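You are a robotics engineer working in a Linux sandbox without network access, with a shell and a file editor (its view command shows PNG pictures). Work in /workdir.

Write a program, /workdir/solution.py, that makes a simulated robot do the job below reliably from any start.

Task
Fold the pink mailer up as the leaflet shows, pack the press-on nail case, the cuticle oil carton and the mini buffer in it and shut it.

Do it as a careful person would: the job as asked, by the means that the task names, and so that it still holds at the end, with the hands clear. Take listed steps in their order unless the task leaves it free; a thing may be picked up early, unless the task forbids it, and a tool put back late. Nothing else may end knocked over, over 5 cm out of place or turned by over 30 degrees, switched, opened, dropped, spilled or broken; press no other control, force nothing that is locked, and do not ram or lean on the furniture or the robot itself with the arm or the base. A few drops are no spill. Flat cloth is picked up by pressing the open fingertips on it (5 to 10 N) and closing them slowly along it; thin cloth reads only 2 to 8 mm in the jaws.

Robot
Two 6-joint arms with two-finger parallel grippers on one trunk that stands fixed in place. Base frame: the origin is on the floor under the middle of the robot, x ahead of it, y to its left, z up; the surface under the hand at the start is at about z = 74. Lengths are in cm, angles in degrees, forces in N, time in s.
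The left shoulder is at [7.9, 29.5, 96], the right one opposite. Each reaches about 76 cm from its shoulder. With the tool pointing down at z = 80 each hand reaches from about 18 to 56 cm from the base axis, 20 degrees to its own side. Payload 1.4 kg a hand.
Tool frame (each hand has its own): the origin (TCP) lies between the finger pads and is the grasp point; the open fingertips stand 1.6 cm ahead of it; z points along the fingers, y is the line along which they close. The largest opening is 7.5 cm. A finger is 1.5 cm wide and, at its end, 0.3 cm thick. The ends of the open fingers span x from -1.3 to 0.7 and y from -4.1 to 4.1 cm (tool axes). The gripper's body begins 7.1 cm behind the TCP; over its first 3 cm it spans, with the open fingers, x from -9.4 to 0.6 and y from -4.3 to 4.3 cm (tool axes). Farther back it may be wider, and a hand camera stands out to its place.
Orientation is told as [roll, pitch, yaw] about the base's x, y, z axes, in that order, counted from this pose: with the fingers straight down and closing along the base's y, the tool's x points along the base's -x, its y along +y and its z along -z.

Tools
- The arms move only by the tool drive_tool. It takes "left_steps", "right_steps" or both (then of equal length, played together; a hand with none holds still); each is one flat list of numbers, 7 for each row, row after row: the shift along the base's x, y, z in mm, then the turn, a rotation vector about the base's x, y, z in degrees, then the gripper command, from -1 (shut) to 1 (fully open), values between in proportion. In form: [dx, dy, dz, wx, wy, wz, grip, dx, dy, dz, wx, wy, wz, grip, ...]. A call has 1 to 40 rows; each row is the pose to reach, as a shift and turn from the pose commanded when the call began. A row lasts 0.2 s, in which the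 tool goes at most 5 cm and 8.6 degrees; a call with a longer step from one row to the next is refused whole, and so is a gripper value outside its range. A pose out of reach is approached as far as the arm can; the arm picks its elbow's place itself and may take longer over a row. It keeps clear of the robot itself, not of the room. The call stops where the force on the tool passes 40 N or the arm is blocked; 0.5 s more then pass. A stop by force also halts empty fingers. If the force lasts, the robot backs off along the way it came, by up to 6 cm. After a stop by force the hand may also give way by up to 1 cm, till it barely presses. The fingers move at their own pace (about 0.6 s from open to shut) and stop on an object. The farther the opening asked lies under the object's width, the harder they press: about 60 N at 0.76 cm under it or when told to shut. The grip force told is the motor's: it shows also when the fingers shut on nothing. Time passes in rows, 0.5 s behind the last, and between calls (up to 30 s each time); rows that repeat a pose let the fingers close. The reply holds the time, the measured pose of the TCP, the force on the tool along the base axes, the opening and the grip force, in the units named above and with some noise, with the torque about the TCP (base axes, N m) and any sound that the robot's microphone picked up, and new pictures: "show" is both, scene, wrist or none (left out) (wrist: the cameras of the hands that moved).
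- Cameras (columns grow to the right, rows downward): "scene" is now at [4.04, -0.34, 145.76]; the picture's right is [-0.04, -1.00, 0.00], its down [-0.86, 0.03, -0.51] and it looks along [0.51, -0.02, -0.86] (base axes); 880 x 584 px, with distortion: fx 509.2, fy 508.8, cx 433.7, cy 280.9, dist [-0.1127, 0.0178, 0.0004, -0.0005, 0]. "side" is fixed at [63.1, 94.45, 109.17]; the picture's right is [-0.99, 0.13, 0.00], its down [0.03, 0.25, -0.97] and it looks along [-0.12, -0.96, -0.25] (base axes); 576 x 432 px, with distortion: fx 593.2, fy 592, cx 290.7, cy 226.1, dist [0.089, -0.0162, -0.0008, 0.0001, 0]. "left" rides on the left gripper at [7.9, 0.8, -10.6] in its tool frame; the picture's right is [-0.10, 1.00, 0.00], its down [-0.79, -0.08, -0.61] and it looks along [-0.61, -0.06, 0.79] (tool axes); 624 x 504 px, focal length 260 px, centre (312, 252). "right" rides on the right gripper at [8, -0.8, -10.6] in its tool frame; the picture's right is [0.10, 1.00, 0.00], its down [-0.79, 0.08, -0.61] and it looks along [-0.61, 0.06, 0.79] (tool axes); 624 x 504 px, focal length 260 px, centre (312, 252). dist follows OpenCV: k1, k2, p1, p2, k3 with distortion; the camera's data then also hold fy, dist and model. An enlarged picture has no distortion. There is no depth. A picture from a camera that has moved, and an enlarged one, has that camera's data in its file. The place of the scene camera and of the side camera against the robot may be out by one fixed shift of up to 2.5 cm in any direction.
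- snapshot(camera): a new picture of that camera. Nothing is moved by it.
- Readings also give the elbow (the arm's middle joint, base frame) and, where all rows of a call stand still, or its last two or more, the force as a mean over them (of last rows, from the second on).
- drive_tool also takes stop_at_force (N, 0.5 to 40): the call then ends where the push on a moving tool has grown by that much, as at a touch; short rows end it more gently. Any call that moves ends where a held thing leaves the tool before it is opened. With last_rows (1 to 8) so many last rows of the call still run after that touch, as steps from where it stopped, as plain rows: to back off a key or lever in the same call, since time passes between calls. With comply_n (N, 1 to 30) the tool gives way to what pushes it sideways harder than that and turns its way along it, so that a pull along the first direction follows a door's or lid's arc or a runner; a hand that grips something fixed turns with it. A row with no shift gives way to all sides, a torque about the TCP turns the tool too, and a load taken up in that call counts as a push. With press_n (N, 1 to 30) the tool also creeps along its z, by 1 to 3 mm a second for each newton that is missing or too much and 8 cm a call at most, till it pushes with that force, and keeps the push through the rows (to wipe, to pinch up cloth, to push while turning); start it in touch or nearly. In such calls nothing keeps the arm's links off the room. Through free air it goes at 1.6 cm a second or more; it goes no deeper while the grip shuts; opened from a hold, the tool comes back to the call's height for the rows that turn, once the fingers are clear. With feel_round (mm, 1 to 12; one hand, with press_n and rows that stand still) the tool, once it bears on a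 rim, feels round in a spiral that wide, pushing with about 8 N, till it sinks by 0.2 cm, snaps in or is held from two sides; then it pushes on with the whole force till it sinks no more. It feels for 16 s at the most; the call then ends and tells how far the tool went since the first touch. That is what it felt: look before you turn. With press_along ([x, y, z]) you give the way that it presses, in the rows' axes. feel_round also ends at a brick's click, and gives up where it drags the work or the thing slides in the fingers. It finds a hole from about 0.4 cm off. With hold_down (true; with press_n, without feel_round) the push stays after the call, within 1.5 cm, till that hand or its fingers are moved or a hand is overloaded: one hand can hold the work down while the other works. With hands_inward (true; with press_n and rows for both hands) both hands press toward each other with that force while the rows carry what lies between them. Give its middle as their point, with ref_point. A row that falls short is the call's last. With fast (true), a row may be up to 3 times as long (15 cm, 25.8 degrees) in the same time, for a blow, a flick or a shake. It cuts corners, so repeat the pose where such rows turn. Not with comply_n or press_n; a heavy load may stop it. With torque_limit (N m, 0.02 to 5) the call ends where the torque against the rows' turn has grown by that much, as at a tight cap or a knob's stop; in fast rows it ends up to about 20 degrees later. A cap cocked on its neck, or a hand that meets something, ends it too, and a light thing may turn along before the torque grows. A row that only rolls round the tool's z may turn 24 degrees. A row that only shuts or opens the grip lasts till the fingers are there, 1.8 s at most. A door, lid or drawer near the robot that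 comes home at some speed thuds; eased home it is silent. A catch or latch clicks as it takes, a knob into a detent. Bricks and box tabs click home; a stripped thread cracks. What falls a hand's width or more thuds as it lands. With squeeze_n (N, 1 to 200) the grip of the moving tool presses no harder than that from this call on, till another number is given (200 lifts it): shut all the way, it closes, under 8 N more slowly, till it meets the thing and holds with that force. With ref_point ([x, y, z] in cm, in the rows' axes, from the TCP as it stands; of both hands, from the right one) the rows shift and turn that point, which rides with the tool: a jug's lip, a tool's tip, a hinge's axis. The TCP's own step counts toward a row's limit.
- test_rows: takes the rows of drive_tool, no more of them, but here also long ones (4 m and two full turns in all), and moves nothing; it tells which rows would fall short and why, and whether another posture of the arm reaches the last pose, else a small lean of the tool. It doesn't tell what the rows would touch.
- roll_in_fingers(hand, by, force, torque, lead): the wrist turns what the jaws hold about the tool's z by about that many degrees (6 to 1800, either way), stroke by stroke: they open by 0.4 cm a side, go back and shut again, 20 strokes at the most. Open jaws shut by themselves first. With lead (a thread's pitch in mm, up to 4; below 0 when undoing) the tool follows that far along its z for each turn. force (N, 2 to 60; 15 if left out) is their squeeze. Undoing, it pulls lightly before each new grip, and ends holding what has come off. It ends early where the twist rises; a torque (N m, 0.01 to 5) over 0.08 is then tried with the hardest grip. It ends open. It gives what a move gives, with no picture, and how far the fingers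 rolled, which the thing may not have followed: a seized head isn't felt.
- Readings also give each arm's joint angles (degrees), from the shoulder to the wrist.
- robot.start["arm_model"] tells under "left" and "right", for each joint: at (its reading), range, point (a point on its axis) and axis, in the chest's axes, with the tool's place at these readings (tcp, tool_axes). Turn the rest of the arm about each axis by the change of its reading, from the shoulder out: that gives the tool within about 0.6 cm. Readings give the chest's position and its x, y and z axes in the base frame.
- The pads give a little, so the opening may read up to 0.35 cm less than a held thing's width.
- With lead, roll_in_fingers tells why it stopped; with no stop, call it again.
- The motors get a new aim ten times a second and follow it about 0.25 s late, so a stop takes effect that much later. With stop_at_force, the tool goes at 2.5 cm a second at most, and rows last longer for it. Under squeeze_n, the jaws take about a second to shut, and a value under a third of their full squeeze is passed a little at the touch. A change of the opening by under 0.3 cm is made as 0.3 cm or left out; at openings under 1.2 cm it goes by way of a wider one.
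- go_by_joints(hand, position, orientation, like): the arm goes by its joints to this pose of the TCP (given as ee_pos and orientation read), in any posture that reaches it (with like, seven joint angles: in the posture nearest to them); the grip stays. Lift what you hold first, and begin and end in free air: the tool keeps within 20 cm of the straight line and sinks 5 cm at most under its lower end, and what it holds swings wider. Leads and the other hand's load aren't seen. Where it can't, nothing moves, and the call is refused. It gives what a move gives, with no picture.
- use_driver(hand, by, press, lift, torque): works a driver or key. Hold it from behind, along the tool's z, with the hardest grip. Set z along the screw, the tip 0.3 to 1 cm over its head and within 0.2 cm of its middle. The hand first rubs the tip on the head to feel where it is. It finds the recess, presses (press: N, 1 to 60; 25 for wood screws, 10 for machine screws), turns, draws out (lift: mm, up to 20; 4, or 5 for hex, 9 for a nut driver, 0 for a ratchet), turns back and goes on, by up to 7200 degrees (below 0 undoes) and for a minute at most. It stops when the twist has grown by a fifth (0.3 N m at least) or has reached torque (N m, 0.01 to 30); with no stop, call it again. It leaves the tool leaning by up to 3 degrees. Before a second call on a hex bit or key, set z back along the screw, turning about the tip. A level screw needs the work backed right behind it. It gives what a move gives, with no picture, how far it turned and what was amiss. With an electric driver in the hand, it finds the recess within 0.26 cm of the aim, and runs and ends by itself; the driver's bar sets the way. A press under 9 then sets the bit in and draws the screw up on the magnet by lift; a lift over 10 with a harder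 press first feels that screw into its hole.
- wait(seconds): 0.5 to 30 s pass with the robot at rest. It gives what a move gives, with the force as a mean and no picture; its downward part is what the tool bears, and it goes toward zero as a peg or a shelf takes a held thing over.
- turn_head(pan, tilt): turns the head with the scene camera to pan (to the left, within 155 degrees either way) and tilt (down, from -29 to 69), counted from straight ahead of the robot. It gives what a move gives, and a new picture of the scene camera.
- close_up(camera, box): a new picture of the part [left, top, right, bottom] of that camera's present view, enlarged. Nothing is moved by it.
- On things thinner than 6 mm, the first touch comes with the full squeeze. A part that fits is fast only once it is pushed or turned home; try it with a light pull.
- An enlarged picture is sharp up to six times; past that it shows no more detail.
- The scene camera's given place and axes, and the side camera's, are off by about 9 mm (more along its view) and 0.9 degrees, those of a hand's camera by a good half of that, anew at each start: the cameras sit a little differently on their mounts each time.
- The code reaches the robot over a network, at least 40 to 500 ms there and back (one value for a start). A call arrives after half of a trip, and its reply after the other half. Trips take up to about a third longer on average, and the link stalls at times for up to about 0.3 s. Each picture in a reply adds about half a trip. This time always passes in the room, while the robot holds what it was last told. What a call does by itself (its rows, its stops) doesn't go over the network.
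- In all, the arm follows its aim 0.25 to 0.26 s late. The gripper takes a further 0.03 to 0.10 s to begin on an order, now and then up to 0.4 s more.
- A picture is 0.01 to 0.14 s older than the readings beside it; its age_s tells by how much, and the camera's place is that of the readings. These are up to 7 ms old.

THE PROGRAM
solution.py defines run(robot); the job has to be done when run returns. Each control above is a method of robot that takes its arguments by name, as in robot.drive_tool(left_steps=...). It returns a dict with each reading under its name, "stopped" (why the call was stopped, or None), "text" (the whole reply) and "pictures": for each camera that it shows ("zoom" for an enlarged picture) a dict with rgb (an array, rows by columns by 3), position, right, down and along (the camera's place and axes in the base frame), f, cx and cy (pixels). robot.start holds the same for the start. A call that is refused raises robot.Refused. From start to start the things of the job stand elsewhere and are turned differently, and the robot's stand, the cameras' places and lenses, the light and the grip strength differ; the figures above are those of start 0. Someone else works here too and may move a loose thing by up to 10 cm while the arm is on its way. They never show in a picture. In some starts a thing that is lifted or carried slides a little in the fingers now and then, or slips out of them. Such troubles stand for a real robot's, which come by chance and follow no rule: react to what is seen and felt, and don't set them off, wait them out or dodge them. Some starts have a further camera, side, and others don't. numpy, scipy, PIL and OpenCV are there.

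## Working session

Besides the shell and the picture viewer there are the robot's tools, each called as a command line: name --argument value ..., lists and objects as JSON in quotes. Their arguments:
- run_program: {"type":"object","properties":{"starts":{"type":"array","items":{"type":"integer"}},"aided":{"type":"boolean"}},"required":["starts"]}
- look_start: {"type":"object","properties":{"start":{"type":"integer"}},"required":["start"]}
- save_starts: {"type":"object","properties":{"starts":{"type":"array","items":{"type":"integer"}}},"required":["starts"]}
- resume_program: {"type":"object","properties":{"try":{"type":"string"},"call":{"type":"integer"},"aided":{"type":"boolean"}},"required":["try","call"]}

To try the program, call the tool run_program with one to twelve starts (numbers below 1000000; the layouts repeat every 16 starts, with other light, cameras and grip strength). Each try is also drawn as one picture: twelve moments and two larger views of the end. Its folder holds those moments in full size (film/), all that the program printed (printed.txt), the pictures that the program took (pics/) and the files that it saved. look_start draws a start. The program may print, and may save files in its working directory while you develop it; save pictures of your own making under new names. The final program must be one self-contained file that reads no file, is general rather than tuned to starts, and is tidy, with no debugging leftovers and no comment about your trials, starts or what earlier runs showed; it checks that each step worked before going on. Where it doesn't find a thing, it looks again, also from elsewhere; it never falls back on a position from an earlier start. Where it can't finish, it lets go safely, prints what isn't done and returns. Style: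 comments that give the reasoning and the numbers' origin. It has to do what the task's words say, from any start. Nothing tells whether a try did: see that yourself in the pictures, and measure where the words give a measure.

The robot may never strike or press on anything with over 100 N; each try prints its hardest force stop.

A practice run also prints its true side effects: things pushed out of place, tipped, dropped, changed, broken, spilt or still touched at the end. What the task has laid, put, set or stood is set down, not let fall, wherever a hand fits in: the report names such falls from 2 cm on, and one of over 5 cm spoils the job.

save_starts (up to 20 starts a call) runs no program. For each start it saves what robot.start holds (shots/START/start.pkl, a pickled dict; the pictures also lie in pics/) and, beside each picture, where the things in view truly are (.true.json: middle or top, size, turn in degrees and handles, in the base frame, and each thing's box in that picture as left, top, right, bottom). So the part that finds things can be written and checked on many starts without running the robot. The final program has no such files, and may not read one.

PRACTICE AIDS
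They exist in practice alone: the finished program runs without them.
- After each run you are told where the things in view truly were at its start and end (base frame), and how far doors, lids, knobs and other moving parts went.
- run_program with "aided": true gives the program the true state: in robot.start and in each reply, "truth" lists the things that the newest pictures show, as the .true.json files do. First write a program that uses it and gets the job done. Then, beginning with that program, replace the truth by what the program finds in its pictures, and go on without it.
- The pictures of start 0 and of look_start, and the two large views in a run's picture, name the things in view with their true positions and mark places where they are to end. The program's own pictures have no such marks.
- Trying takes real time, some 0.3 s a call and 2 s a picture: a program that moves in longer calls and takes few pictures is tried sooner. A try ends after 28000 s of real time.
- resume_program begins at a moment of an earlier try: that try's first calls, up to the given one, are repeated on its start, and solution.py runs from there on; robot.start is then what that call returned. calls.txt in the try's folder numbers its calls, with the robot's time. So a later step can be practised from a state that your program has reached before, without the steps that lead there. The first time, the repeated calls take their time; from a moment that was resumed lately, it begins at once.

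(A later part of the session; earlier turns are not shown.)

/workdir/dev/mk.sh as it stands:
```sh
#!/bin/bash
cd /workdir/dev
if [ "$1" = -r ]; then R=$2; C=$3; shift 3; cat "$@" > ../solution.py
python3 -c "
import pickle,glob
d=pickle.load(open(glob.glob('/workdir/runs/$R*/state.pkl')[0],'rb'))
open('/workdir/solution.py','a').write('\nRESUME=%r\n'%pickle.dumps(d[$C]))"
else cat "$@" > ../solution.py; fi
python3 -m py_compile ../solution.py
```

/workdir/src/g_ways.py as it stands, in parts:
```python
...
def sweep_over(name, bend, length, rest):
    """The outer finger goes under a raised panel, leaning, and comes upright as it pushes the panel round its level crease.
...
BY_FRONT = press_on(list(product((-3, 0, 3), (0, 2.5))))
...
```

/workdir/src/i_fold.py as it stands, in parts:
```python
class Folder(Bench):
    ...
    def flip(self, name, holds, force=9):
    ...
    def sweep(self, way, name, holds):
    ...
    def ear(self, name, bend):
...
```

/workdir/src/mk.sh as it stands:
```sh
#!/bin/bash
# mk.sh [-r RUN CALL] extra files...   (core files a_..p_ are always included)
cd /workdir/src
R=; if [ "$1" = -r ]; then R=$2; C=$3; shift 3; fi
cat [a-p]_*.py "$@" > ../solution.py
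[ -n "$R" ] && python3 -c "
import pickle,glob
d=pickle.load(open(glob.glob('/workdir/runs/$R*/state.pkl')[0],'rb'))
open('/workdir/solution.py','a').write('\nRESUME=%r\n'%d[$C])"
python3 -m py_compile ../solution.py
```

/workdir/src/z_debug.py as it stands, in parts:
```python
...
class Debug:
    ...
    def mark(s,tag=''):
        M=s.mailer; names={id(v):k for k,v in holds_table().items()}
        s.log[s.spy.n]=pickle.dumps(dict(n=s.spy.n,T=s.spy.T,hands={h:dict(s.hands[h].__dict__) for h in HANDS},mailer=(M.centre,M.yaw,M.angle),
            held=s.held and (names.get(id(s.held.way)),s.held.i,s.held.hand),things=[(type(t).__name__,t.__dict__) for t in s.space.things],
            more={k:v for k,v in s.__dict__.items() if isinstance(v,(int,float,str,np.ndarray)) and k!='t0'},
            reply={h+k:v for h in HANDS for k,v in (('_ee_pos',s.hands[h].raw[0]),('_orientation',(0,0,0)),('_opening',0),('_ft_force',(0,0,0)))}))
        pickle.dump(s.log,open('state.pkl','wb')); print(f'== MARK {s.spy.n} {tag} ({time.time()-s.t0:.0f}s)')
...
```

```bash
cd /workdir/src; cat e_see.py f_plan.py
```

```text
# ---------------------------------------------------------------- seeing the mailer

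def edge_samples(pitch=0.7):
    """Points along the blank's cut edges and creases: panel's number, place, direction, and 1 on a crease."""
    rows = []
    for k, (name, (parent, crease, out, outline)) in enumerate(PANELS.items()):
        for a, b in zip(vec(outline), np.roll(outline, -1, 0)):
            def along(point, way):
                return abs((a - point) @ way) + abs((b - point) @ way) < 0.02
            if not any(child[0] == name and along(*child[1:3]) for child in PANELS.values()):
                n = max(1, round(norm(b - a) / pitch))
                rows += [(k, *(a + (b - a) * (i + .5) / n), *unit(b - a), bool(parent) and along(crease, out)) for i in range(n)]
    return vec(rows)


def carried_by(name):
    return {name}.union(*[carried_by(child) for child, panel in PANELS.items() if panel[0] == name])


SAMPLES = edge_samples()
MOVES_WITH = {name: np.isin(SAMPLES[:, 0], [list(PANELS).index(n) for n in carried_by(name)]) for name in PANELS}


def card_depth(mailer, eye, X):
    """Where the rays from the eye through X first meet card, as a share of the way to X (inf: nowhere)."""
    first = np.full(len(X), np.inf)
    for name, (N, offset) in SIDES.items():
        R, t = mailer.frame(name)
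        start, rays = (eye - t) @ R, (X - eye) @ R
        k = (np.sign(start[2]) * CARD / 2 - start[2]) / (rays[:, 2] + 1e-9)
        hit = (k > 0) & ((start[:2] + k[:, None] * rays[:, :2]) @ N > offset).all(1)
        first = np.where(hit, np.minimum(first, k), first)
    return first


def colours(rgb, blur=0.9):
    """Pinkness, yellowness and lightness. As logarithms they change by a mere constant with light and colour cast."""
    r, g, b = np.moveaxis(np.log(cv2.GaussianBlur(rgb.astype(np.float32), (0, 0), blur) + 12), -1, 0)
    return r + b - 2 * g, r - b, (r + g + b) / 3


class View:
    """A picture made ready for fitting. turn (about the pivot) and shift put its camera's place right."""

    def __init__(self, picture, pivot=None, balls=()):
        self.given, self.rgb = picture, picture['rgb']
        self.pivot = picture['position'] if pivot is None else pivot
        self.turn, self.shift = np.eye(3), np.zeros(3)
        self.pink, _, self.light = colours(self.rgb)
        self.blind = np.zeros_like(self.pink)
        ring = np.outer(cos(np.arange(0, 360, 30)), picture['right']) + np.outer(sin(np.arange(0, 360, 30)), picture['down'])
        for X, r in balls:
            ray = X - picture['position']
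            if ray @ picture['along'] > max(0.45 * norm(ray), r):
                cv2.fillConvexPoly(self.blind, np.int32(project(picture, X + 1.15 * r * ring)), 1)

    @property
    def camera(self):
        return {**self.given, 'position': self.pivot + self.turn @ (self.given['position'] - self.pivot) + self.shift,
                **{k: self.turn @ self.given[k] for k in ('right', 'down', 'along')}}

    def edges(self, mailer):
        """The model's edges in sight: sample, place, pixel, normal in the picture (off the card), and if on the outline."""
        cam = self.camera
        eye, (X, T) = cam['position'], np.zeros((2, len(SAMPLES), 3))
        for k, name in enumerate(PANELS):
            (R, t), i = mailer.frame(name), SAMPLES[:, 0] == k
            X[i] = t + SAMPLES[i, 1:3] @ R[:, :2].T + R[:, 2] * np.sign((eye - t) @ R[:, 2]) * CARD / 2
            T[i] = SAMPLES[i, 3:5] @ R[:, :2].T
        px = project(cam, X)
        i = np.flatnonzero((unit(X - eye) @ cam['along'] > 0.45) & (px > 4).all(1) & (px + 5 < self.pink.shape[::-1]).all(1))
        X, T, px = X[i], T[i], px[i]
        side = unit(np.cross(X - eye, T))
        here, one, other = card_depth(mailer, eye, np.r_[X, X + side * .45, X - side * .45]).reshape(3, -1)
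        seen = (here > 1 - 0.35 / norm(X - eye)) & np.isfinite(np.minimum(one, other))
        side *= np.where(np.isfinite(other), 1, -1)[:, None]
        N = unit((project(cam, X + T * .1) - px)[:, ::-1] * (-1, 1))
        N *= np.sign(dot(project(cam, X + side * .1) - px, N))[:, None]
        return i[seen], X[seen], px[seen], N[seen], np.isinf(np.maximum(one, other))[seen]

    def evidence(self, px, N, rim, reach, step, half):
        """How much like the expected edge the picture looks (0 to 1) at each offset along the normals; nan where hidden."""
        k = max(2, round(half / step))
        offsets = np.arange(-reach - k, reach + k + 1) * step

        def profile(image, slides=(-.7, 0, .7), border=cv2.BORDER_REPLICATE):
            lines = [px[:, None] + N[:, None] * offsets[:, None] + N[:, None, ::-1] * (-s * k * step, s * k * step) for s in slides]
            return np.mean([cv2.remap(image, np.float32(m), None, cv2.INTER_LINEAR, borderMode=border, borderValue=1) for m in lines], 0)

        def change(values, by):
            return values[:, k - by:len(offsets) - k - by] - values[:, k + by:len(offsets) - k + by]
        pink, light = profile(self.pink), profile(self.light)
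        # The outline is where the pink ends; an edge in front of other card is a step or a dark line in the lightness.
        furrow = (light[:, :-2 * k] + light[:, 2 * k:]) / 2 - light[:, k:-k]
        line = np.maximum(np.abs(change(light, 1)) / .16, furrow / .08) * (np.abs(change(pink, k)) < .25)
        strength = np.maximum(np.where(rim[:, None], change(pink, k // 2) / .09, line), 0) ** 2
        likeness = strength / (1 + strength) * np.where(rim, 1, .6)[:, None]
        return np.where(profile(self.blind, (0,), cv2.BORDER_CONSTANT)[:, k:-k] < .01, likeness, np.nan)


def best_offsets(J, likeness, prior, wide, rng):
    """The changes z (in units of their spread) that bring the edges, which move by J z, onto what looks like them."""
    n, rows, z = likeness.shape[1] // 2, np.arange(len(J)), np.zeros(J.shape[1])
    cover = np.eye(len(z))
    for blur in (6, 5, 4, 3, 2.5, 2) if wide else ():
        soft = cv2.GaussianBlur(cv2.dilate(np.float32(likeness), np.ones((1, int(blur) * 2 - 1))), (31, 1), blur / 1.5)
        soft, Z = np.pad(soft, ((0, 0), (1, 1)), constant_values=.1), rng.multivariate_normal(z, cover, 1500)
        score = soft[rows, np.clip(np.rint(Z @ J.T) + n + 1, 0, 2 * n + 2).astype(int)].sum(1) - 1.5 * dot(Z + prior, Z + prior)
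        best = Z[np.argsort(-score)[:60]]
        z, cover = best.mean(0), np.cov(best.T) * 1.3 + 1e-4 * np.eye(len(z))
    offsets = np.arange(-n, n + 1)
    for width in np.geomspace(min(6, n / 2.5), 1.5, 8):
        near = np.exp(-.5 * ((offsets - (J @ z)[:, None]) / width) ** 2)
        pull = near * likeness ** 2
        aim = pull @ offsets / (pull.sum(1) + 1e-9)
        weight = pull.sum(1) / (pull.sum(1) + 0.05 * near.sum(1) + 1e-9) / (4 * max(width, 2) ** 2)
        H = J.T @ (J * weight[:, None]) + np.eye(len(z))
        z = np.linalg.solve(H, J.T @ (weight * aim) - prior)
    return z, np.sqrt(np.diag(np.linalg.inv(H)))


def fit(view, mailer, turn=0, shift=0, place=0, yaw=0, reach=2.5, **creases):
    """Fit the camera, the base and the creases to a picture; the arguments tell how unsure each is.

    Gives the mailer, the share of its outline that was found, and how unsure the creases still are.
    """
    spread = vec([turn] * 3 + [shift] * 3 + [place] * 2 + [yaw] + list(creases.values())) + 1e-3
    total, rng = 0 * spread, np.random.default_rng(0)
    for search in (reach, 1.0, 0.4):
        i, X, px, N, rim = view.edges(mailer)
        if len(i) < 12:
            return mailer, 0.0, creases
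        cam = view.camera
        scale = cam['f'] / np.median((X - cam['position']) @ cam['along'])
        step = max(0.6, 0.06 * scale)
        n = int(search * scale / step) + 2
        likeness = view.evidence(px, N, rim, n, step, 0.25 * scale)
        G = np.stack([dot(project(cam, X + e * .05) - px, N) / .05 for e in np.eye(3)], 1) / step

        def about(point):
            return np.radians(np.cross(X - point, G))
        J = [-about(view.pivot + view.shift), -G, G[:, :2], about(mailer.centre)[:, 2:]]
        for name in creases:
            point, out, up = mailer.crease(name)
            J.append((about(point) @ np.cross(out, up) * MOVES_WITH[name][i])[:, None])
        J = np.hstack(J) * spread
        z, left = best_offsets(J, np.nan_to_num(likeness, nan=.1), total / spread, search > 1.5, rng)
        d = z * spread
        total += d
        view.turn, view.shift = spin(d[:3]) @ view.turn, view.shift + d[3:6]
        mailer = mailer.moved(mailer.centre[:2] + d[6:8], mailer.yaw + d[8])
        mailer = mailer.but(**{name: mailer.angle[name] + a for name, a in zip(creases, d[9:])})
    found = likeness[np.arange(len(i)), np.clip(np.rint(J @ z) + n, 0, 2 * n).astype(int)][rim]
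    return mailer, (found > .4).sum() / max(np.isfinite(found).sum(), 12), dict(zip(creases, (left * spread)[9:]))


def mount_error(picture, p, R, opening):
    """The shift of a hand's camera (tool axes) that puts the open fingertips where it shows them; None if unclear."""
    tips, found = p + vec([(0.6, s * (opening / 2 + .15), TIP) for s in (-1, 1)]) @ R.T, []
    red = cv2.GaussianBlur(picture['rgb'][..., 0].astype(np.float32), (0, 0), 0.7)
    for x, y in np.int32(project(picture, tips)):
        window = red[y - 30:y + 45, x - 30:x + 30]
        ground, finger = np.median(window[:8]), np.percentile(window, 5)
        dark = cv2.morphologyEx(np.uint8(window < .55 * finger + .45 * ground), cv2.MORPH_OPEN, np.ones((3, 3)))
        n, labels = cv2.connectedComponents(dark)
        rows, columns = np.nonzero(labels == 1 + np.argmax(np.bincount(labels[-1], minlength=n + 1)[1:]))
        if ground < 1.7 * finger + 10 or len(rows) < 100 or rows.min() < 3 or (rows <= rows.min() + 3).sum() > 45:
            return None
        found.append((x - 30 + columns[rows <= rows.min() + 2].mean(), y - 30.5 + rows.min()))
    best = least_squares(lambda d: (project({**picture, 'position': picture['position'] + R @ d}, tips) - found).ravel(), np.zeros(3))
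    return best.x if np.abs(best.fun).max() < 2.5 and norm(best.x) < 2 else None


# ---------------------------------------------------------------- planning

ROOMY = 2.5                                      # more clearance than this is no better
CHEST = vec(-50, -50, 79.5), vec(16.1, 50, 85.4)  # the plate under the arms, which the robot guards
PARKED = {name: fk(name, vec(-70, 10, 85, 70, 90, 0)) for name in HANDS}  # out at the sides, out of the head's view
# A hand is steered by its fingertips, so they need less margin than the wrist, and may touch what they work on.
NEAR_TIP = np.r_[np.clip(1.3 + 0.2 * BALLS[:, 2], 0, 1.3), np.zeros(9)]
AT_WORK = np.r_[np.where(BALLS[:, 2] > -2.5, 3.5, NEAR_TIP[:len(BALLS)]), np.zeros(9)]


def ball_gaps(X, r, Y, s):
    """The least gap between each set of balls X[i] and the balls Y."""
    squares = dot(X, X)[..., None] + dot(Y, Y) - 2 * X @ Y.T
    return (np.sqrt(np.maximum(squares, 0)) - s - r[:, None]).min((-1, -2))


def commanded(hand, P, R, push):
    """The poses by which the command leads a pushing hand. It is these that the robot keeps clear of its other arm."""
    q = ik(hand, P, R)[0]
    return fk(hand, q + give(hand, q, push + 0 * P))


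class Space:
    """Where an arm may be: inside its limits, and clear of robot, table, mailer and whatever else stands there."""

    def __init__(self):
        self.things = []

    def room(self, hand, P, R, jaws, mailer, touching=(), other=None):
        """The clearance of poses in cm; 6 degrees to a joint's limit count as one."""
        X, r, margin = body(hand, P, R, jaws)
        off = np.maximum(CHEST[0] - X, X - CHEST[1])
        gap = np.minimum(norm(np.maximum(off, 0)) + np.minimum(off.max(-1), 0),
                         X[..., 2] - TABLE + (AT_WORK if 'table' in touching else NEAR_TIP))
        for thing in self.things:
            gap = np.minimum(gap, thing.gap(X))
        for name in PANELS:
            # Panels that lie flat are part of the table.
            if mailer.outline(name)[:, 2].max() > TABLE + 0.5:
                gap = np.minimum(gap, mailer.gap(name, X) + (AT_WORK if name in touching else NEAR_TIP))
        room = np.minimum((gap - r).min(-1), margin / 6 - 0.5)
        return room if other is None else np.minimum(room, ball_gaps(X, r, *other) - 1)

    def rate(self, hand, steps, touching):
        """The least clearance along the steps for each of the choices that they hold."""
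        room = np.minimum(np.min([ik(hand, step.p, step.R)[1] for step in steps], 0) / 6 - 0.5, ROOMY)
        for step in steps:
            i = np.flatnonzero(room > -0.5)
            P, R = step.p[i], step.R[i]
            room[i] = np.minimum(room[i], self.room(hand, P, R, step.jaws, step.mailer, touching))
            if norm(step.push).max() > 8:
                # The command, which leads a pushing hand, has to be in reach too.
                q = ik(hand, P, R)[0]
                q = q + give(hand, q, (step.push + 0 * step.p)[i])
                room[i] = np.minimum(room[i], np.minimum(q - RANGES[:, 0], RANGES[:, 1] - q).min(-1) / 3 - 0.5)
        return room

    def route(self, hand, start, goal, jaws, mailer, other, touching=()):
        """Poses that lead from one pose to another through free air, and their least clearance."""
        def lifted(pose, rise, back):
            p, R = pose
            return [(p + rise * k * (UP * (1 - back) - R[:, 2] * back), R) for k in (.25, .5, .75, 1)]
        lifts = [(0, 0), (4, 0), (4, 1), (9, 0), (9, 1)]
        vias = list(product((0, 6, 13, 22), (0, 0.35, 0.75)))
        parked, best = ik(hand, *PARKED[hand])[0], None
        for first, last, (rise, inward) in sorted(product(lifts, lifts, vias), key=lambda c: c[0][0] + c[1][0] + c[2][0] + 25 * c[2][1]):
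            up, down = lifted(start, *first), lifted(goal, *last)[::-1]
            a, b = ik(hand, *up[-1])[0], ik(hand, *down[0])[0]
            p, R = fk(hand, (a + b) / 2 * (1 - inward) + parked * inward)
            via, k = ik(hand, p + rise * UP, R)[0], np.linspace(0, 1, 2 + int(np.abs(b - a).max() / 7 + rise / 2 + 10 * inward))[:, None]
            poses = up + list(zip(*fk(hand, a + (b - a) * k + 4 * k * (1 - k) * (via - (a + b) / 2)))) + down + [goal]
            P, R = map(np.array, zip(*poses))
            room = self.room(hand, P, R, jaws, mailer, touching, other)
            # The ends are as close to things as the work needs; from there the clearance has to grow.
            wanted = np.min([np.full(len(P), 2.0)] + [room[i] + 0.3 * norm(P - P[i]) for i in (0, -1)], 0)
            lack = (wanted - room).max() + max(0.0, -room.min())
            if best is None or lack < best[0] - 0.1:
                best = lack, poses, room.min()
            if best[0] < 0.25:
                break
        return best[1:]


def turns(out, leans, tilts, twists):
    """Tool axes in the mailer's frame, and a cost: leaning toward out and along the crease, closing along out."""
    out = vec(*out, 0)
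    lean, tilt, twist = vec(list(product(leans, tilts, twists))).T
    along = np.cross(UP, out)
    R = spin(np.outer(lean, along)) @ spin(np.outer(tilt, out)) @ spin(np.outer(twist, UP)) @ axes(-UP, along)
    return R, np.abs(lean - leans[0]) / 80 + np.abs(tilt) / 80 + np.abs(wrap(twist, 180)) / 200


def leaning(leans, headings=8, rolls=12):
    """Tool axes that lean by these angles in every direction and are rolled every way, and their leans."""
    lean, heading, roll = vec([c for c in product(leans, np.arange(headings) * 360 / headings, np.arange(rolls) * 360 / rolls)
                               if c[0] or not c[1]]).T
    return spin(arm_plane(heading)[0] * lean[:, None]) @ spin(np.outer(roll, UP)) @ axes(-UP, vec(1, 0, 0)), lean


class Way:
    """A piece of work and the ways to do it. steps(mailer, turn, spot) gives its poses, for one choice or for many."""

    def __init__(self, steps, turned, spots, touching, cost=0.0):
        self.steps, self.touching = steps, touching
        self.turn, self.cost = np.repeat(turned[0], len(spots), 0), np.repeat(turned[1], len(spots)) + cost
        self.spot = np.tile(vec(spots), (len(turned[0]), 1))


class Plan:
    """One way, the hand that takes it, and the other hand's hold."""

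    def __init__(self, way, i, hand, hold, room, score):
        self.way, self.i, self.hand, self.hold, self.room, self.score = way, i, hand, hold, room, score

    def steps(self, mailer):
        return list(self.way.steps(mailer, self.way.turn[self.i], self.way.spot[self.i]))


def choose(space, mailer, ways, holds, held=None):
    """The best pair of a way to work and a hold for the other hand. held is a hold that a hand has already."""
    best = None
    for way, hand in product(ways, HANDS):
        steps = list(way.steps(mailer, way.turn, way.spot))
        room = space.rate(hand, steps, way.touching)
        order = [i for i in np.argsort(way.cost - room)[:25] if room[i] > -0.5]
        if not order or (best and room[order[0]] - way.cost[order[0]] <= best.score):
            continue
        if not holds:
            best = Plan(way, order[0], hand, None, room[order[0]], room[order[0]] - way.cost[order[0]])
            continue
        other, states, options = OTHER[hand], [step.mailer for step in (steps[0], steps[len(steps) // 2], steps[-1])], []
        for hold in holds:
            last = list(hold.steps(mailer, hold.turn, hold.spot))[-1]
            rooms = space.rate(other, [last._replace(mailer=state) for state in states], hold.touching)
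            costs = hold.cost - 0.8 * (np.arange(len(rooms)) == held.i if held and held.way is hold and held.hand == other else 0)
            options += [(rooms[j], costs[j], hold, j, last.p[j], last.R[j], last.jaws) for j in np.argsort(costs - rooms)[:400] if rooms[j] > -0.5]
        if not options:
            continue
        rooms, costs, kinds, numbers, P, R, jaws = map(np.array, zip(*options))
        Y, s, _ = body(other, P, R, jaws)
        for i in order:
            bound = np.minimum(rooms, room[i]) - costs - way.cost[i]
            j = np.flatnonzero(bound > (best.score + 0.05 if best else -9))
            if len(j):
                poses = [(step.p[i], step.R[i], step.jaws) for step in steps[:-1:2] + steps[-1:]]
                poses += [(*commanded(hand, step.p[i], step.R[i], (step.push + 0 * step.p)[i]), step.jaws) for step in steps[-1:2:-2]]
                X = np.concatenate([body(hand, *pose)[0][::2] for pose in poses])
                gaps = np.minimum(ball_gaps(np.float32(Y[j]), s, np.float32(X), np.resize(s[::2], len(X))) - 1.2, np.minimum(rooms[j], room[i]))
                k = np.argmax(gaps - costs[j])
                score = gaps[k] - costs[j[k]] - way.cost[i]
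                if not best or score > best.score:
                    best = Plan(way, i, hand, Plan(kinds[j[k]], numbers[j[k]], other, None, gaps[k], 0), gaps[k], score)
    return best
```

```bash
cd /workdir/src; cat g_ways.py h_job.py i_fold.py z_debug.py x1.py x2.py lib.py t.py
```

```text
# ---------------------------------------------------------------- ways to handle card

SWEEP_JAWS = 3.5
GRIP_OF_TABLE = 0.65  # friction of card on the table, from the force while dragging
# Places on the free edges for a finger, clear of the thumb notch and of the tabs.
EDGE = {'front': [(u, -12.2) for u in (-7, -4, 4, 7)],
        **{'inner' + side: [(s * 22.85, 0)] for side, s in SIGN.items()},
        **{'wing' + side: [(s * 14, 19)] for side, s in SIGN.items()}}


def press_on(spots, force=22, drag_to=None):
    """Shut fingertips stand on card that lies on the table, to hold it or to drag it along."""
    def steps(mailer, turn, spot):
        R = mailer.R @ turn
        p = mailer.on('base', spot, CARD / 2) - R[..., 2] * TIP + corner_drop(R)
        yield Step(p + 4 * UP, R, 0, ZERO, mailer)
        yield Step(p + UP, R, 0, ZERO, mailer)
        yield Step(p, R, 0, -force * UP, mailer)
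        for k in () if drag_to is None else (0, 0.5, 1):
            shift = drag_to.centre - mailer.centre
            yield Step(p + k * shift, R, 0, force * (GRIP_OF_TABLE * unit(shift) - UP), mailer.moved(mailer.centre + k * shift, mailer.yaw))
    R, lean = leaning((0, 11, 22, 32))
    return Way(steps, (R, 0.7 * (lean / 32) ** 2), spots, ('table',))


def flip_up(name, force):
    """The outer finger's pad slides against a flat edge, bears hard on it, and carries it up by friction."""
    def steps(mailer, turn, spot):
        R, out = mailer.R @ turn, mailer.crease(name)[1]
        offset = corner_drop(R) - fingertip(R, WIDE, out) - CARD / 2 * UP
        p = mailer.on(name, spot) * (1, 1, 0) + (TABLE + CARD / 2) * UP + offset
        yield Step(p + out + 4 * UP, R, WIDE, ZERO, mailer)
        yield Step(p + out + 0.8 * UP, R, WIDE, ZERO, mailer)
        yield Step(p + out, R, WIDE, -5 * UP, mailer)
        yield Step(p, R, WIDE, -5 * UP - force * out, mailer)
        for angle, share in ((16, 1), (30, 1), (45, 0.8), (60, 0.4)):
            state = mailer.but(**{name: angle})
            yield Step(state.on(name, spot) + offset, R, WIDE, -share * force * out, state)
    # The least lean that keeps the inner finger off the card: the edge slips sooner with more.
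    return Way(steps, turns(PANELS[name][2], (6.5,), (0, -12, 12, -24, 24, -34, 34), (0, 180)), EDGE[name], ('table', name))


def bearing(mailer, name, spot, R, depth, jaws):
    """Where the TCP is when the outer finger bears on a panel's outer face, so far in from its free edge.

    While the panel is flatter than the finger, it is the edge that lies on the finger.
    """
    edge, out = mailer.on(name, spot, -CARD / 2), mailer.crease(name)[1]
    along, face = mailer.across(name)
    finger = -R[..., 2]
    return edge - depth * np.where(dot(finger, face)[..., None] > 0, finger, along) - fingertip(R, jaws, out)


def sweep_over(name, bend, length, rest):
    """The outer finger goes under a raised panel, leaning, and comes upright as it pushes the panel round its level crease.

    Upright, it keeps its height however the load makes the soft wrist lag.
    """
    def steps(mailer, turn, spot):
        rest, (crease, out, up) = mailer.angle[name], mailer.crease(name)
        width = dot(mailer.on(name, spot) - crease, mailer.across(name)[0])[..., None]

        def turned(angle):
            return rot(np.cross(up, out), np.interp(angle, (35, 80), (27, 0))) @ mailer.R @ turn
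        R = turned(rest)
        bite = np.clip((mailer.on(name, spot)[..., 2:] - TABLE - 0.3 - corner_drop(R)[..., 2:]) / -R[..., 2:, 2], 0, 1.8)
        p, down = bearing(mailer, name, spot, R, bite, SWEEP_JAWS), 4 * (bite < 1.8)
        yield Step(p + 1.5 * out + 4 * UP, R, SWEEP_JAWS, ZERO, mailer)
        yield Step(p + 1.5 * out, R, SWEEP_JAWS, -down * UP, mailer)
        yield Step(p + 0.1 * UP, R, SWEEP_JAWS, -6 * out, mailer)
        for angle in [a for a in (25, 45, 65, 85, 110, 132) if rest + 8 < a < bend - 10] + [bend]:
            state, depth = mailer.but(**{name: angle}), np.interp(angle, (110, 132), (2, 1.4))
            along, face = state.across(name)
            # A flat edge stays on the finger by friction, which takes a push toward the crease.
            push = face * crease_torque(length, angle, rest) / (width - depth * (angle > 80)) - along * np.interp(angle, (35, 80), (6, 0))
            yield Step(bearing(state, name, spot, turned(angle), depth, SWEEP_JAWS), turned(angle), SWEEP_JAWS, push, state)
    # Under a low edge there is no room for a slanting fingertip.
    tilts, twists = ((0, -15, 15), (0, 180)) if rest < 20 else ((0, -18, 18, -32, 32), (0, 180, 20, -20, 160, 200))
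    return Way(steps, turns(PANELS[name][2], (6, 15, -3), tilts, twists), EDGE[name], ('table', name))


def swing_in(name, bend):
    """Shut fingers reach down beside an upright ear and push it round its crease; its wall gives way a little."""
    wall, (s, _), (_, t) = PANELS[name][0], PANELS[name][2], PANELS[PANELS[name][0]][2]

    def steps(mailer, turn, spot):
        R, rest = mailer.R @ turn, mailer.angle[name]
        for k, angle in enumerate(np.linspace(rest - 30, bend, 3 + int((bend - rest) / 20))):
            force = crease_torque(5.65, max(angle, rest), rest) / 3.8
            state = mailer.but(**{name: angle, wall: mailer.angle[wall] + 5 * force * cos(angle)})
            p, face = state.on(name, spot) - TIP * R[..., 2], state.across(name)[1]
            # The fingers widen upward, so it may be the ear's top edge that meets them first.
            outside, over = state.beside(name, p[..., None, :] + BALLS[:FINGER_BALLS, :3] @ np.swapaxes(R, -1, -2))
            p = p - face * np.where(outside < 0, over + BALLS[:FINGER_BALLS, 3] + CARD / 2, 0).max(-1)[..., None]
            if k == 0:
                yield Step(p + 5 * UP, R, 0, ZERO, mailer)
            yield Step(p, R, 0, force * face, state if k else mailer)
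    R, lean = leaning((0, 12, 24))
    heel = atan2(t * R[:, 1, 0], -s * R[:, 0, 0])
    keep = np.abs(heel + 15) < 80
    return Way(steps, (R[keep], (lean / 40 + np.abs(heel + 15) / 120)[keep]), [(s * 13.3, t * 8.7)], (name,))


def pinch(mailer, name, turn, spot):
    """The pose of a hand whose fingertips reach to a spot of a panel; turn is given in the panel's frame."""
    R = mailer.frame(name)[0] @ turn
    return mailer.on(name, spot) - TIP * R[..., 2], R


def in_plane(name, slants):
    """Tool axes, in a panel's frame, that come over its free edge and close on its faces, and their cost."""
    out = vec(*PANELS[name][2], 0)
    slant, side = vec(list(product(slants, (1, -1)))).T
    return spin(np.outer(slant, UP)) @ axes(-out + 0 * side[:, None], np.outer(side, np.cross(UP, out))), np.abs(slant) / 100


def z_fold(bend, wing, lid):
    """The right wing, pinched, carries the lid's crease round the back wall's arc while the lid keeps its slope."""
    def steps(mailer, turn, spot):
        p, R = pinch(mailer, 'wingR', turn, spot)
        yield Step(p - 5 * R[..., 2], R, 3.5, ZERO, mailer)
        yield Step(p, R, 3.5, ZERO, mailer)
        rest = mailer.angle['back']
        for back in np.linspace(rest, bend, 8):
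            slope = np.interp(back, (rest, rest + 30, bend), (rest + mailer.angle['lid'], lid - 12, lid))
            state = mailer.but(back=back, lid=slope - back, wingR=np.interp(back, (rest, rest + 30), (mailer.angle['wingR'], wing)))
            # A push along the wall holds the base down and takes torque off the pinch.
            force, (along, face) = (crease_torque(19, back, rest) + crease_torque(17.5, max(back - slope, 0))) / 6.3, state.across('back')
            yield Step(*pinch(state, 'wingR', turn, spot), 0, force * (face - 0.5 * along), state)
    return Way(steps, in_plane('wingR', (0, -15, 15, -30, 30, -45, 45)), [(10.6, 18.5)], ('wingR',), abs(wing - 80) / 60 + abs(lid - 40) / 60)


ON_BASE = press_on(list(product((-7, -3.5, 0, 3.5, 7), (-3, 0, 3))))
ON_LID = press_on(list(product((-4, 0, 3), (10, 15, 19))))


BY_BACK = press_on(list(product((0, 2, 4, 6), (-2,))))
BY_FRONT = press_on(list(product((-3, 0, 3), (0, 2.5))))
AWAY_FROM = {side: press_on(list(product(s * vec(-6, -3, 0), (-2, 0, 2))), 16) for side, s in SIGN.items()}
# ---------------------------------------------------------------- working with two hands

class Bench:
    """Both hands at the mailer: looking, getting about, and holding it down."""

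    def __init__(self, robot):
        self.rig, self.space = Rig(robot), Space()
        self.hands = self.rig.hands
        self.mailer, self.held = None, None

    def balls(self, name, pad=0.0):
        hand = self.hands[name]
        X, r, _ = body(name, *hand.pose, hand.opening)
        return X, r + pad

    def hand_view(self, name):
        hand, picture = self.hands[name], self.rig.picture(name)
        p, R = hand.raw
        if hand.opening > 6 and len(hand.mounts) < 7:
            hand.mounts += [d for d in [mount_error(picture, p, R, hand.opening)] if d is not None]
        place = picture['position'] + R @ np.median(hand.mounts or [np.zeros(3)], 0)
        picture = {**picture, 'position': hand.pose[0] + hand.turn @ (place - p),
                   **{k: hand.turn @ picture[k] for k in ('right', 'down', 'along')}}
        own = list(zip(*self.balls(name, 0.45)))[:len(BALLS) - 4]
        return View(picture, hand.pose[0], own + list(zip(*self.balls(OTHER[name], 1.3))))

    def look(self, name, **creases):
        """Put a hand's pose right by what its camera shows of the mailer, and measure creases."""
        hand, view = self.hands[name], self.hand_view(name)
        self.mailer, found, _ = fit(view, self.mailer, turn=2.5, shift=0.6, **creases)
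        hand.shift, hand.turn = hand.shift + view.shift, view.turn @ hand.turn
        return found

    def travel(self, name, p, R, jaws, touching=()):
        hand = self.hands[name]
        for _ in range(2):
            poses, room = self.space.route(name, hand.aim, (p, R), max(jaws, hand.opening), self.mailer, self.balls(OTHER[name]), touching)
            if room > -0.3 and self.rig.move(name, [Step(*pose, jaws) for pose in poses], stride=3.5):
                return
            if not self.held or self.held.hand == name:
                self.park(OTHER[name])
        raise Failed(f'the {name} hand found no free way')

    def park(self, name):
        if norm(self.hands[name].aim[0] - PARKED[name][0]) > 5:
            poses, _ = self.space.route(name, self.hands[name].aim, PARKED[name], WIDE, self.mailer, self.balls(OTHER[name]))
            self.rig.move(name, [Step(*pose) for pose in poses] + [Step(jaws=WIDE)], stride=3.5)

    def approach(self, plan):
        """Bring a hand to the first step of a plan. Its jaws stay open until its camera's mount is known."""
        step = plan.steps(self.mailer)[0]
        self.travel(plan.hand, step.p, step.R, WIDE if len(self.hands[plan.hand].mounts) < 3 else step.jaws)

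    def hold(self, plan):
        self.approach(plan)
        self.look(plan.hand)
        self.touch_down(plan.hand, *plan.steps(self.mailer)[1:3])
        self.held = plan

    def touch_down(self, name, over, pressing):
        """Meet the table at 2 cm a second, for a faster touch is a blow, and then press."""
        self.rig.move(name, [over])
        return (self.rig.move(name, [pressing._replace(push=-6 * UP)], stride=0.4)
                and self.rig.move(name, [pressing], stride=0.8))

    def feel_table(self, name, level=TABLE):
        """A fingertip that presses on something tells its own height better than the camera does."""
        hand = self.hands[name]
        p, R = hand.pose
        error = level - (p + fingertip(R, hand.opening, -UP) - corner_drop(R))[2]
        hand.shift = hand.shift + np.clip(error, -0.6, 0.6) * UP

    def let_go(self):
        if self.held:
            name, self.held = self.held.hand, None
            p, R = self.hands[name].pose
            self.rig.move(name, [Step(p + 0.5 * UP, R), Step(p + 4 * UP)])

    def prepare(self, ways, holds):
        """Choose how to do a piece of work, hold the mailer for it, and bring the working hand over its start."""
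        plan = choose(self.space, self.mailer, ways, holds, self.held)
        if not plan or plan.room < 0:
            raise Failed('the hands have no room')
        old, new = self.held, plan.hold
        if not (old and new and (old.way, old.i, old.hand) == (new.way, new.i, new.hand)):
            self.let_go()
            self.park(plan.hand)
            if new:
                self.hold(new)
        self.approach(plan)
        return plan


class Folder(Bench):
    """Bending the creases."""

    def bent(self, **bends):
        self.mailer = self.mailer.but(**{name: np.sign(a) * springs_back_to(abs(a)) for name, a in bends.items()})

    def drag(self, goal):
        plan = self.prepare([press_on(list(product((-5, 0, 5), (-3, 3, 9))), 12, goal)], [])
        self.look(plan.hand)
        steps = plan.steps(self.mailer)
        self.touch_down(plan.hand, *steps[1:3])
        self.rig.move(plan.hand, steps[3:], stride=1.5)
        self.note('dragged', plan.hand)
        self.held, self.mailer = plan, steps[-1].mailer
        self.let_go()
        self.look(plan.hand)

    def flip(self, name, holds, force=9):
        plan = self.prepare([flip_up(name, force)], holds)
        rig, side, out = self.rig, plan.hand, self.mailer.crease(name)[1]
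        self.look(side)
        rig.move(side, plan.steps(self.mailer)[1:2])
        self.look(side)
        steps = plan.steps(self.mailer)
        rig.settle(side, steps[1], tries=1)
        rig.go(OTHER[side], push=-20 * UP + 0.5 * force * out)
        rig.move(side, steps[2:], stride=0.35)
        self.note('up', side, OTHER[side])
        rig.move(side, [Step(steps[-1].p + 4 * out), Step(steps[0].p + out + 2 * UP)])
        rig.go(OTHER[side], push=-20 * UP)
        self.bent(**{name: 50})
        self.look(side, **{name: 15})

    def sweep(self, way, name, holds):
        plan = self.prepare([way], holds)
        rig, side = self.rig, plan.hand
        self.look(side, **{name: 8})
        steps = plan.steps(self.mailer)
        rig.move(side, [steps[0], Step(steps[1].p + 0.8 * UP)])
        rig.move(side, steps[1:2], stride=0.35)
        if steps[1].push.any():
            self.note('down', side)
            self.feel_table(side)
            rig.move(side, [Step(steps[1].p + 0.1 * UP)])
        rig.go(OTHER[side], push=-20 * UP + 5 * self.mailer.crease(name)[1])
        rig.move(side, steps[2:3], stride=0.35, rest=2)
        self.note('under', side)
        rig.move(side, [step for step in steps[3:] if step.mailer.angle[name] < 80], stride=0.7)
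        rig.follow(side, [step for step in steps[3:] if step.mailer.angle[name] >= 80])
        self.note('swept', side)
        self.bent(**{name: steps[-1].mailer.angle[name]})
        # Back the way it came, until the panel has stopped following.
        back = [Step(step.p, step.R) for step in steps[-2:1:-1] if step.mailer.angle[name] > self.mailer.angle[name] - 15]
        rig.move(side, back + [Step(back[-1].p + 4 * self.mailer.across(name)[0])])
        self.look(side, **{name: 12})

    def back_wall(self, bend):
        plan = self.prepare([z_fold(bend, wing, lid) for wing in (80, 65) for lid in (35, 50)], [BY_BACK])
        rig, side = self.rig, plan.hand
        self.look(side, wingR=8)
        steps = plan.steps(self.mailer)
        rig.move(side, steps[:2])
        rig.settle(side, steps[1])
        rig.go(side, jaws=0)
        self.note('pinched', side)
        self.mark('pinched')
        # From here on the path is that of the spot and the turn at which the jaws did close.
        (p, R), (Q, t) = self.hands[side].pose, self.mailer.frame('wingR')
        turn, spot = Q.T @ R, ((p + TIP * R[:, 2] - t) @ Q)[:2]
        steps = list(plan.way.steps(self.mailer, turn, spot))[2:]
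        rig.go(OTHER[side], push=-21 * UP + 5 * self.mailer.v)
        for step in steps[1:-1]:
            rig.move(side, [step], stride=0.8)
            self.trace(side, step, 0, 0)
        rig.follow(side, steps[-1:], within=0.6)
        self.note('carried', side, OTHER[side])
        self.bent(back=bend, lid=steps[-1].mailer.angle['lid'])
        p, R = pinch(self.mailer, 'wingR', turn, spot)
        rig.move(side, [steps[-2]._replace(push=ZERO), Step(p, R)], stride=1.5)
        rig.go(side, jaws=3.5)
        rig.go(side, p - 6 * R[:, 2])
        self.look(side, back=8, lid=12, wingR=10)

    def ear(self, name, bend):
        plan = self.prepare([swing_in(name, bend)], [AWAY_FROM[name[-1]]])
        rig, side, wall = self.rig, plan.hand, PANELS[name][0]
        self.look(side, **{name: 8, wall: 4})
        steps = plan.steps(self.mailer)
        rig.move(side, steps[:2], stride=1.5)
        rig.move(side, steps[2:-2], stride=0.8)
        rig.follow(side, steps[-2:])
        self.note('swung', side)
        self.bent(**{name: bend})
        back = [Step(step.p) for step in steps[-2:1:-1] if step.mailer.angle[name] > self.mailer.angle[name] - 30]
        rig.move(side, back + [Step(back[-1].p + 5 * UP)], stride=1.5)
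        self.look(side, **{name: 12, wall: 4})


import pickle, time
np.set_printoptions(precision=1, suppress=True, linewidth=200)
RESUME=None
SHORT={'fw':'front','bw':'back','lfe':'fearL','rfe':'fearR','lbe':'bearL','rbe':'bearR','low':'outerL','row':'outerR','lwt':'topL','rwt':'topR','liw':'innerL','riw':'innerR','l':'lid','llw':'wingL','rlw':'wingR','tf':'tuck'}
class Spy:
    def __init__(s,robot):
        s._r=robot; s.n=0; s.T={}; s.start=robot.start; s.Refused=robot.Refused; s.take(robot.start)
    def take(s,r):
        for t in r.get('truth',[]): s.T[t['name']]=t
    def __getattr__(s,k):
        f=getattr(s._r,k)
        def call(**kw):
            s.n+=1; r=f(**kw); s.take(r)
            ex=' / '.join(l for l in r['text'].split('\n') if not l.startswith(('t:','left_','right_','chest','head pan','left joints allow','right joints allow','picture','truth','stops so far')) and l.strip())
            if ex and k!='snapshot' and not ('press_n' in kw and len(ex)<0): print('   >>',s.n,ex[:230])
            return r
        return call
def holds_table():
    return {**{k:v for k,v in globals().items() if isinstance(v,Way)},**{k+n:w for k,v in globals().items() if isinstance(v,dict) for n,w in v.items() if isinstance(w,Way)}}
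class Debug:
    TRUTH=True; PICS=True
    def __init__(s,robot):
        st=pickle.loads(RESUME) if RESUME else None
        if st: robot.start.update({k:v for k,v in st['reply'].items() if k not in robot.start})
        s.spy=Spy(robot); super().__init__(s.spy); s.log={}; s.old={}; s.t0=time.time(); s.rig.trace=s.trace
        if st:
            s.spy.n=st['n']; s.spy.T={**st['T'],**s.spy.T}
            for h in HANDS: s.hands[h].__dict__.update(st['hands'][h])
            s.mailer=Mailer(*st['mailer'][:2],**st['mailer'][2]); s.old=dict(s.mailer.angle)
            if st['held']: s.held=Plan(holds_table()[st['held'][0]],*st['held'][1:],None,1,0)
            for k,v in st.get('more',{}).items(): setattr(s,k,v)
            s.space.things=[globals()[c].__new__(globals()[c]) for c,d in st.get('things',[])]
            for t,(c,d) in zip(s.space.things,st.get('things',[])): t.__dict__.update(d)
    def true(s):
        T=s.spy.T; m=T['pink mailer']
        return Mailer(m['centre'],m['yaw'],**{SHORT[''.join(w[0] for w in n.split()[2:])]:t['now'] for n,t in T.items() if 'now' in t and n.startswith('pink mailer')})
    def mark(s,tag=''):
        M=s.mailer; names={id(v):k for k,v in holds_table().items()}
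        s.log[s.spy.n]=pickle.dumps(dict(n=s.spy.n,T=s.spy.T,hands={h:dict(s.hands[h].__dict__) for h in HANDS},mailer=(M.centre,M.yaw,M.angle),
            held=s.held and (names.get(id(s.held.way)),s.held.i,s.held.hand),things=[(type(t).__name__,t.__dict__) for t in s.space.things],
            more={k:v for k,v in s.__dict__.items() if isinstance(v,(int,float,str,np.ndarray)) and k!='t0'},
            reply={h+k:v for h in HANDS for k,v in (('_ee_pos',s.hands[h].raw[0]),('_orientation',(0,0,0)),('_opening',0),('_ft_force',(0,0,0)))}))
        pickle.dump(s.log,open('state.pkl','wb')); print(f'== MARK {s.spy.n} {tag} ({time.time()-s.t0:.0f}s)')
    def changes(s):
        M=s.true(); d={k:round(v) for k,v in M.angle.items() if abs(v-s.old.get(k,0))>1.5}; s.old.update(d); t=s.spy.T['pink mailer']['tilt']
        return f"{M.centre[:2]}{M.yaw:.0f}{f' TILT {t}' if t else ''} "+' '.join(f'{k}={v}' for k,v in d.items())
    def note(s,tag,*hs):
        if s.PICS: s.rig.picture('scene')
        M=s.true()
        print(' ',s.spy.n,tag,s.changes(),*[f"{h[0]}{M.local(s.tip(h))} o{s.hands[h].opening} F{(s.hands[h].force@M.R).round()}" for h in hs])
    TRACE=False
    def trace(s,name,step,lag,extra):
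        if not s.TRACE: return
        s.rig.picture(name); H=s.hands[name]; T=s.true(); k=[k for k in PANELS if abs(step.mailer.angle[k]-s.mailer.angle[k])>1]
        print('   ',*[f'{n[:3]} {step.mailer.angle[n]:.0f}/{T.angle[n]:.0f}' for n in k],f'lag {lag:.1f} ex {extra:.0f} e{(H.pose[0]-step.p)@T.R} F{(H.force@T.R).round()}'.replace('. ',' '))
    def tip(s,h):
        p,R=s.hands[h].pose; return p+fingertip(R,s.hands[h].opening,-UP)
    def draw(s,view,M):
        im=view.rgb[...,::-1].copy(); im[view.blind>0]//=2
        i,X,px,N,rim=view.edges(M)
        for p,r in zip(px,rim): cv2.circle(im,tuple(np.int32(p*16)),16,(0,140,0) if r else (200,0,0),-1,cv2.LINE_AA,4)
        cv2.imwrite(f'fit{s.spy.n:03d}.jpg',im)
    def look(s,name,**creases):
        if not s.TRUTH: return super().look(name,**creases)
        hand,view=s.hands[name],s.hand_view(name); s.mailer=s.true()
        M,found,left=fit(view,s.mailer,turn=2.5,shift=.6,**creases); s.draw(view,M)
        hand.shift,hand.turn=hand.shift+view.shift,view.turn@hand.turn
        if creases or found<.6: print(f'  {s.spy.n} look {name[0]} q{found:.2f} fix{hand.shift}{rotvec(hand.turn).round()}',*[f'{k}~{M.angle[k]:.0f}' for k in creases],s.changes())
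        return found
    def travel(s,name,p,R,jaws,touching=()):
        room=s.space.route(name,s.hands[name].aim,(p,R),max(jaws,s.hands[name].opening),s.mailer,s.balls(OTHER[name]),touching)[1]
        if room<0.8: print(f'  {s.spy.n} route {name} room {room:.1f}')
        return super().travel(name,p,R,jaws,touching)
    def prepare(s,ways,holds):
        plan=super().prepare(ways,holds); M=s.mailer
        def say(pl):
            R=M.R.T@pl.steps(M)[-1].R; return f'{pl.hand} spot{pl.way.spot[pl.i]} z{R[:,2]} x{R[:,0]}'
        print(f'  {s.spy.n} PLAN room {plan.room:.1f}',say(plan),'| hold',plan.hold and say(plan.hold)); return plan
class Job(Debug,Folder): pass
def run(robot):
    j=Job(robot)
    j.TRACE=True; j.back_wall(140); j.mark('back'); j.TRACE=False
class Job(Debug,Folder): pass
MID=press_on(list(product((-3,0,3),(-2,0,2))))
def trial(j,name,side,turn,spot,jaws,F,L,roll=0):
    rig=j.rig; H=j.hands[side]; M=j.mailer; R=M.R@turn; out=M.crease(name)[1]; ax=np.cross(UP,out)
    e=M.on(name,spot)*(1,1,0)+TABLE*UP; line=[name]
    def at(a):
        Q=rot(ax,roll*a)@R; return e+L*(sin(a)*UP-(1-cos(a))*out)+corner_drop(Q)-fingertip(Q,jaws,out)+out*(0 if jaws else .3),Q
    p=at(0)[0]
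    def say(tag):
        q,Q=H.pose; t=q+fingertip(Q,jaws,out)-corner_drop(Q)-e; a=j.true().angle[name]
        line.append(f"{tag}: w{a:.0f} d{t@out+L*(1-cos(a)):.1f},{t[2]-L*sin(a):.2f} L{np.degrees(np.arcsin(-Q[:,2]@out)):.0f} F{H.force@out:.0f},{H.force[2]:.0f}")
    rig.move(side,[Step(p+out+2*UP,R,jaws),Step(p+out+.8*UP)],rest=2); j.look(side)
    rig.go(OTHER[side],push=-19*UP+5*out)
    rig.move(side,[Step(p+out,R,push=-4*UP),Step(p,R,push=-4*UP-F*out)],stride=.4); say('in')
    for a in (16,22,28,34,42,50,58):
        rig.go(side,*at(a),push=-F*out,stride=1,show='wrist'); say(a)
        if a>22 and j.true().angle[name]<a*.2: break
    rig.go(side,p+5*UP+1*out); print(' | '.join(line)); j.note('end',OTHER[side])
def run(robot):
    j=Job(robot)
    trial(j,'front','left',turns((0,-1),(2,),(0,),(180,))[0][0],vec(-5,-12.2),0,12,6.3)
    j.mark('front')
    j.sweep(sweep_over('bearR',125,5.6,3.8),'bearR',[MID]) if 0 else 0
    if j.true().angle['front']>5:
        j.mailer=j.true(); j.sweep(sweep_over('front',160,19,4.7),'front',[ON_BASE])
import glob as _g, json, os, sys, time, pickle
for _f in sorted(_g.glob('/workdir/src/[a-p]_*.py')): exec(compile(open(_f).read(), _f, 'exec'))
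np.set_printoptions(precision=2, suppress=True, linewidth=200)
def load(f):
    p=json.load(open(f[:-4]+'.json'))
    for k in ('position','right','down','along','dist'):
        if k in p: p[k]=vec(p[k])
    p['rgb']=cv2.imread(f)[...,::-1].copy(); return p
def sheet(ims,cols,w=None,out='/workdir/v/m.png'):
    sys.path.append('/workdir/dev'); from mont import mont; mont(ims,cols,w or ims[0].shape[1],out)
from lib import *
S=Space()
for c,yaw in [((38.7,-20.9),-82),((30.6,-13.9),-106),((37.9,-7.5),-111),((38,-13),-120),((39,-27.4),-127),((34.6,-12.1),-148),((35.7,-16.5),-160),((44.9,-24.7),-71)]:
    M=Mailer(c,yaw); out=[]; t=time.time()
    for M1,ways in [(M,[flip_up('wingR')]),(M.but(wingR=28),[sweep_over('wingR',125,10.6,3.7)]),(M.but(wingR=68),[z_fold(160,w,s) for w in (85,65) for s in (.3,.1)]),
        (M.but(wingR=68,back=90,lid=-62),[flip_up('front')]),(M.but(wingR=68,back=90,lid=-62,front=25),[sweep_over('front',160,19,4.7)])]:
        p=choose(S,M1,ways,[ON_BASE]); out.append(f'{p.hand[0]} {p.room:.1f}/{p.score:.1f}' if p else '-')
    print(c,yaw,out,round(time.time()-t,1))
```

```bash
cd /workdir/src; cat > x1.py <<'E'
class Job(Debug,Folder): pass
def run(robot):
    j=Job(robot)
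    for f in (14,16,18):
        j.flip('front',[BY_FRONT],f)
        if j.mailer.angle['front']>6: break
    j.mark('flipped')
    j.sweep(sweep_over('front',140,19,j.mailer.angle['front']),'front',[BY_FRONT]); j.mark('front')
    for n in ('fearR','bearR'):
        j.ear(n,140); j.mark(n)
E
./mk.sh -r 067 88 z_debug.py x1.py
```

```text
(no output)
```

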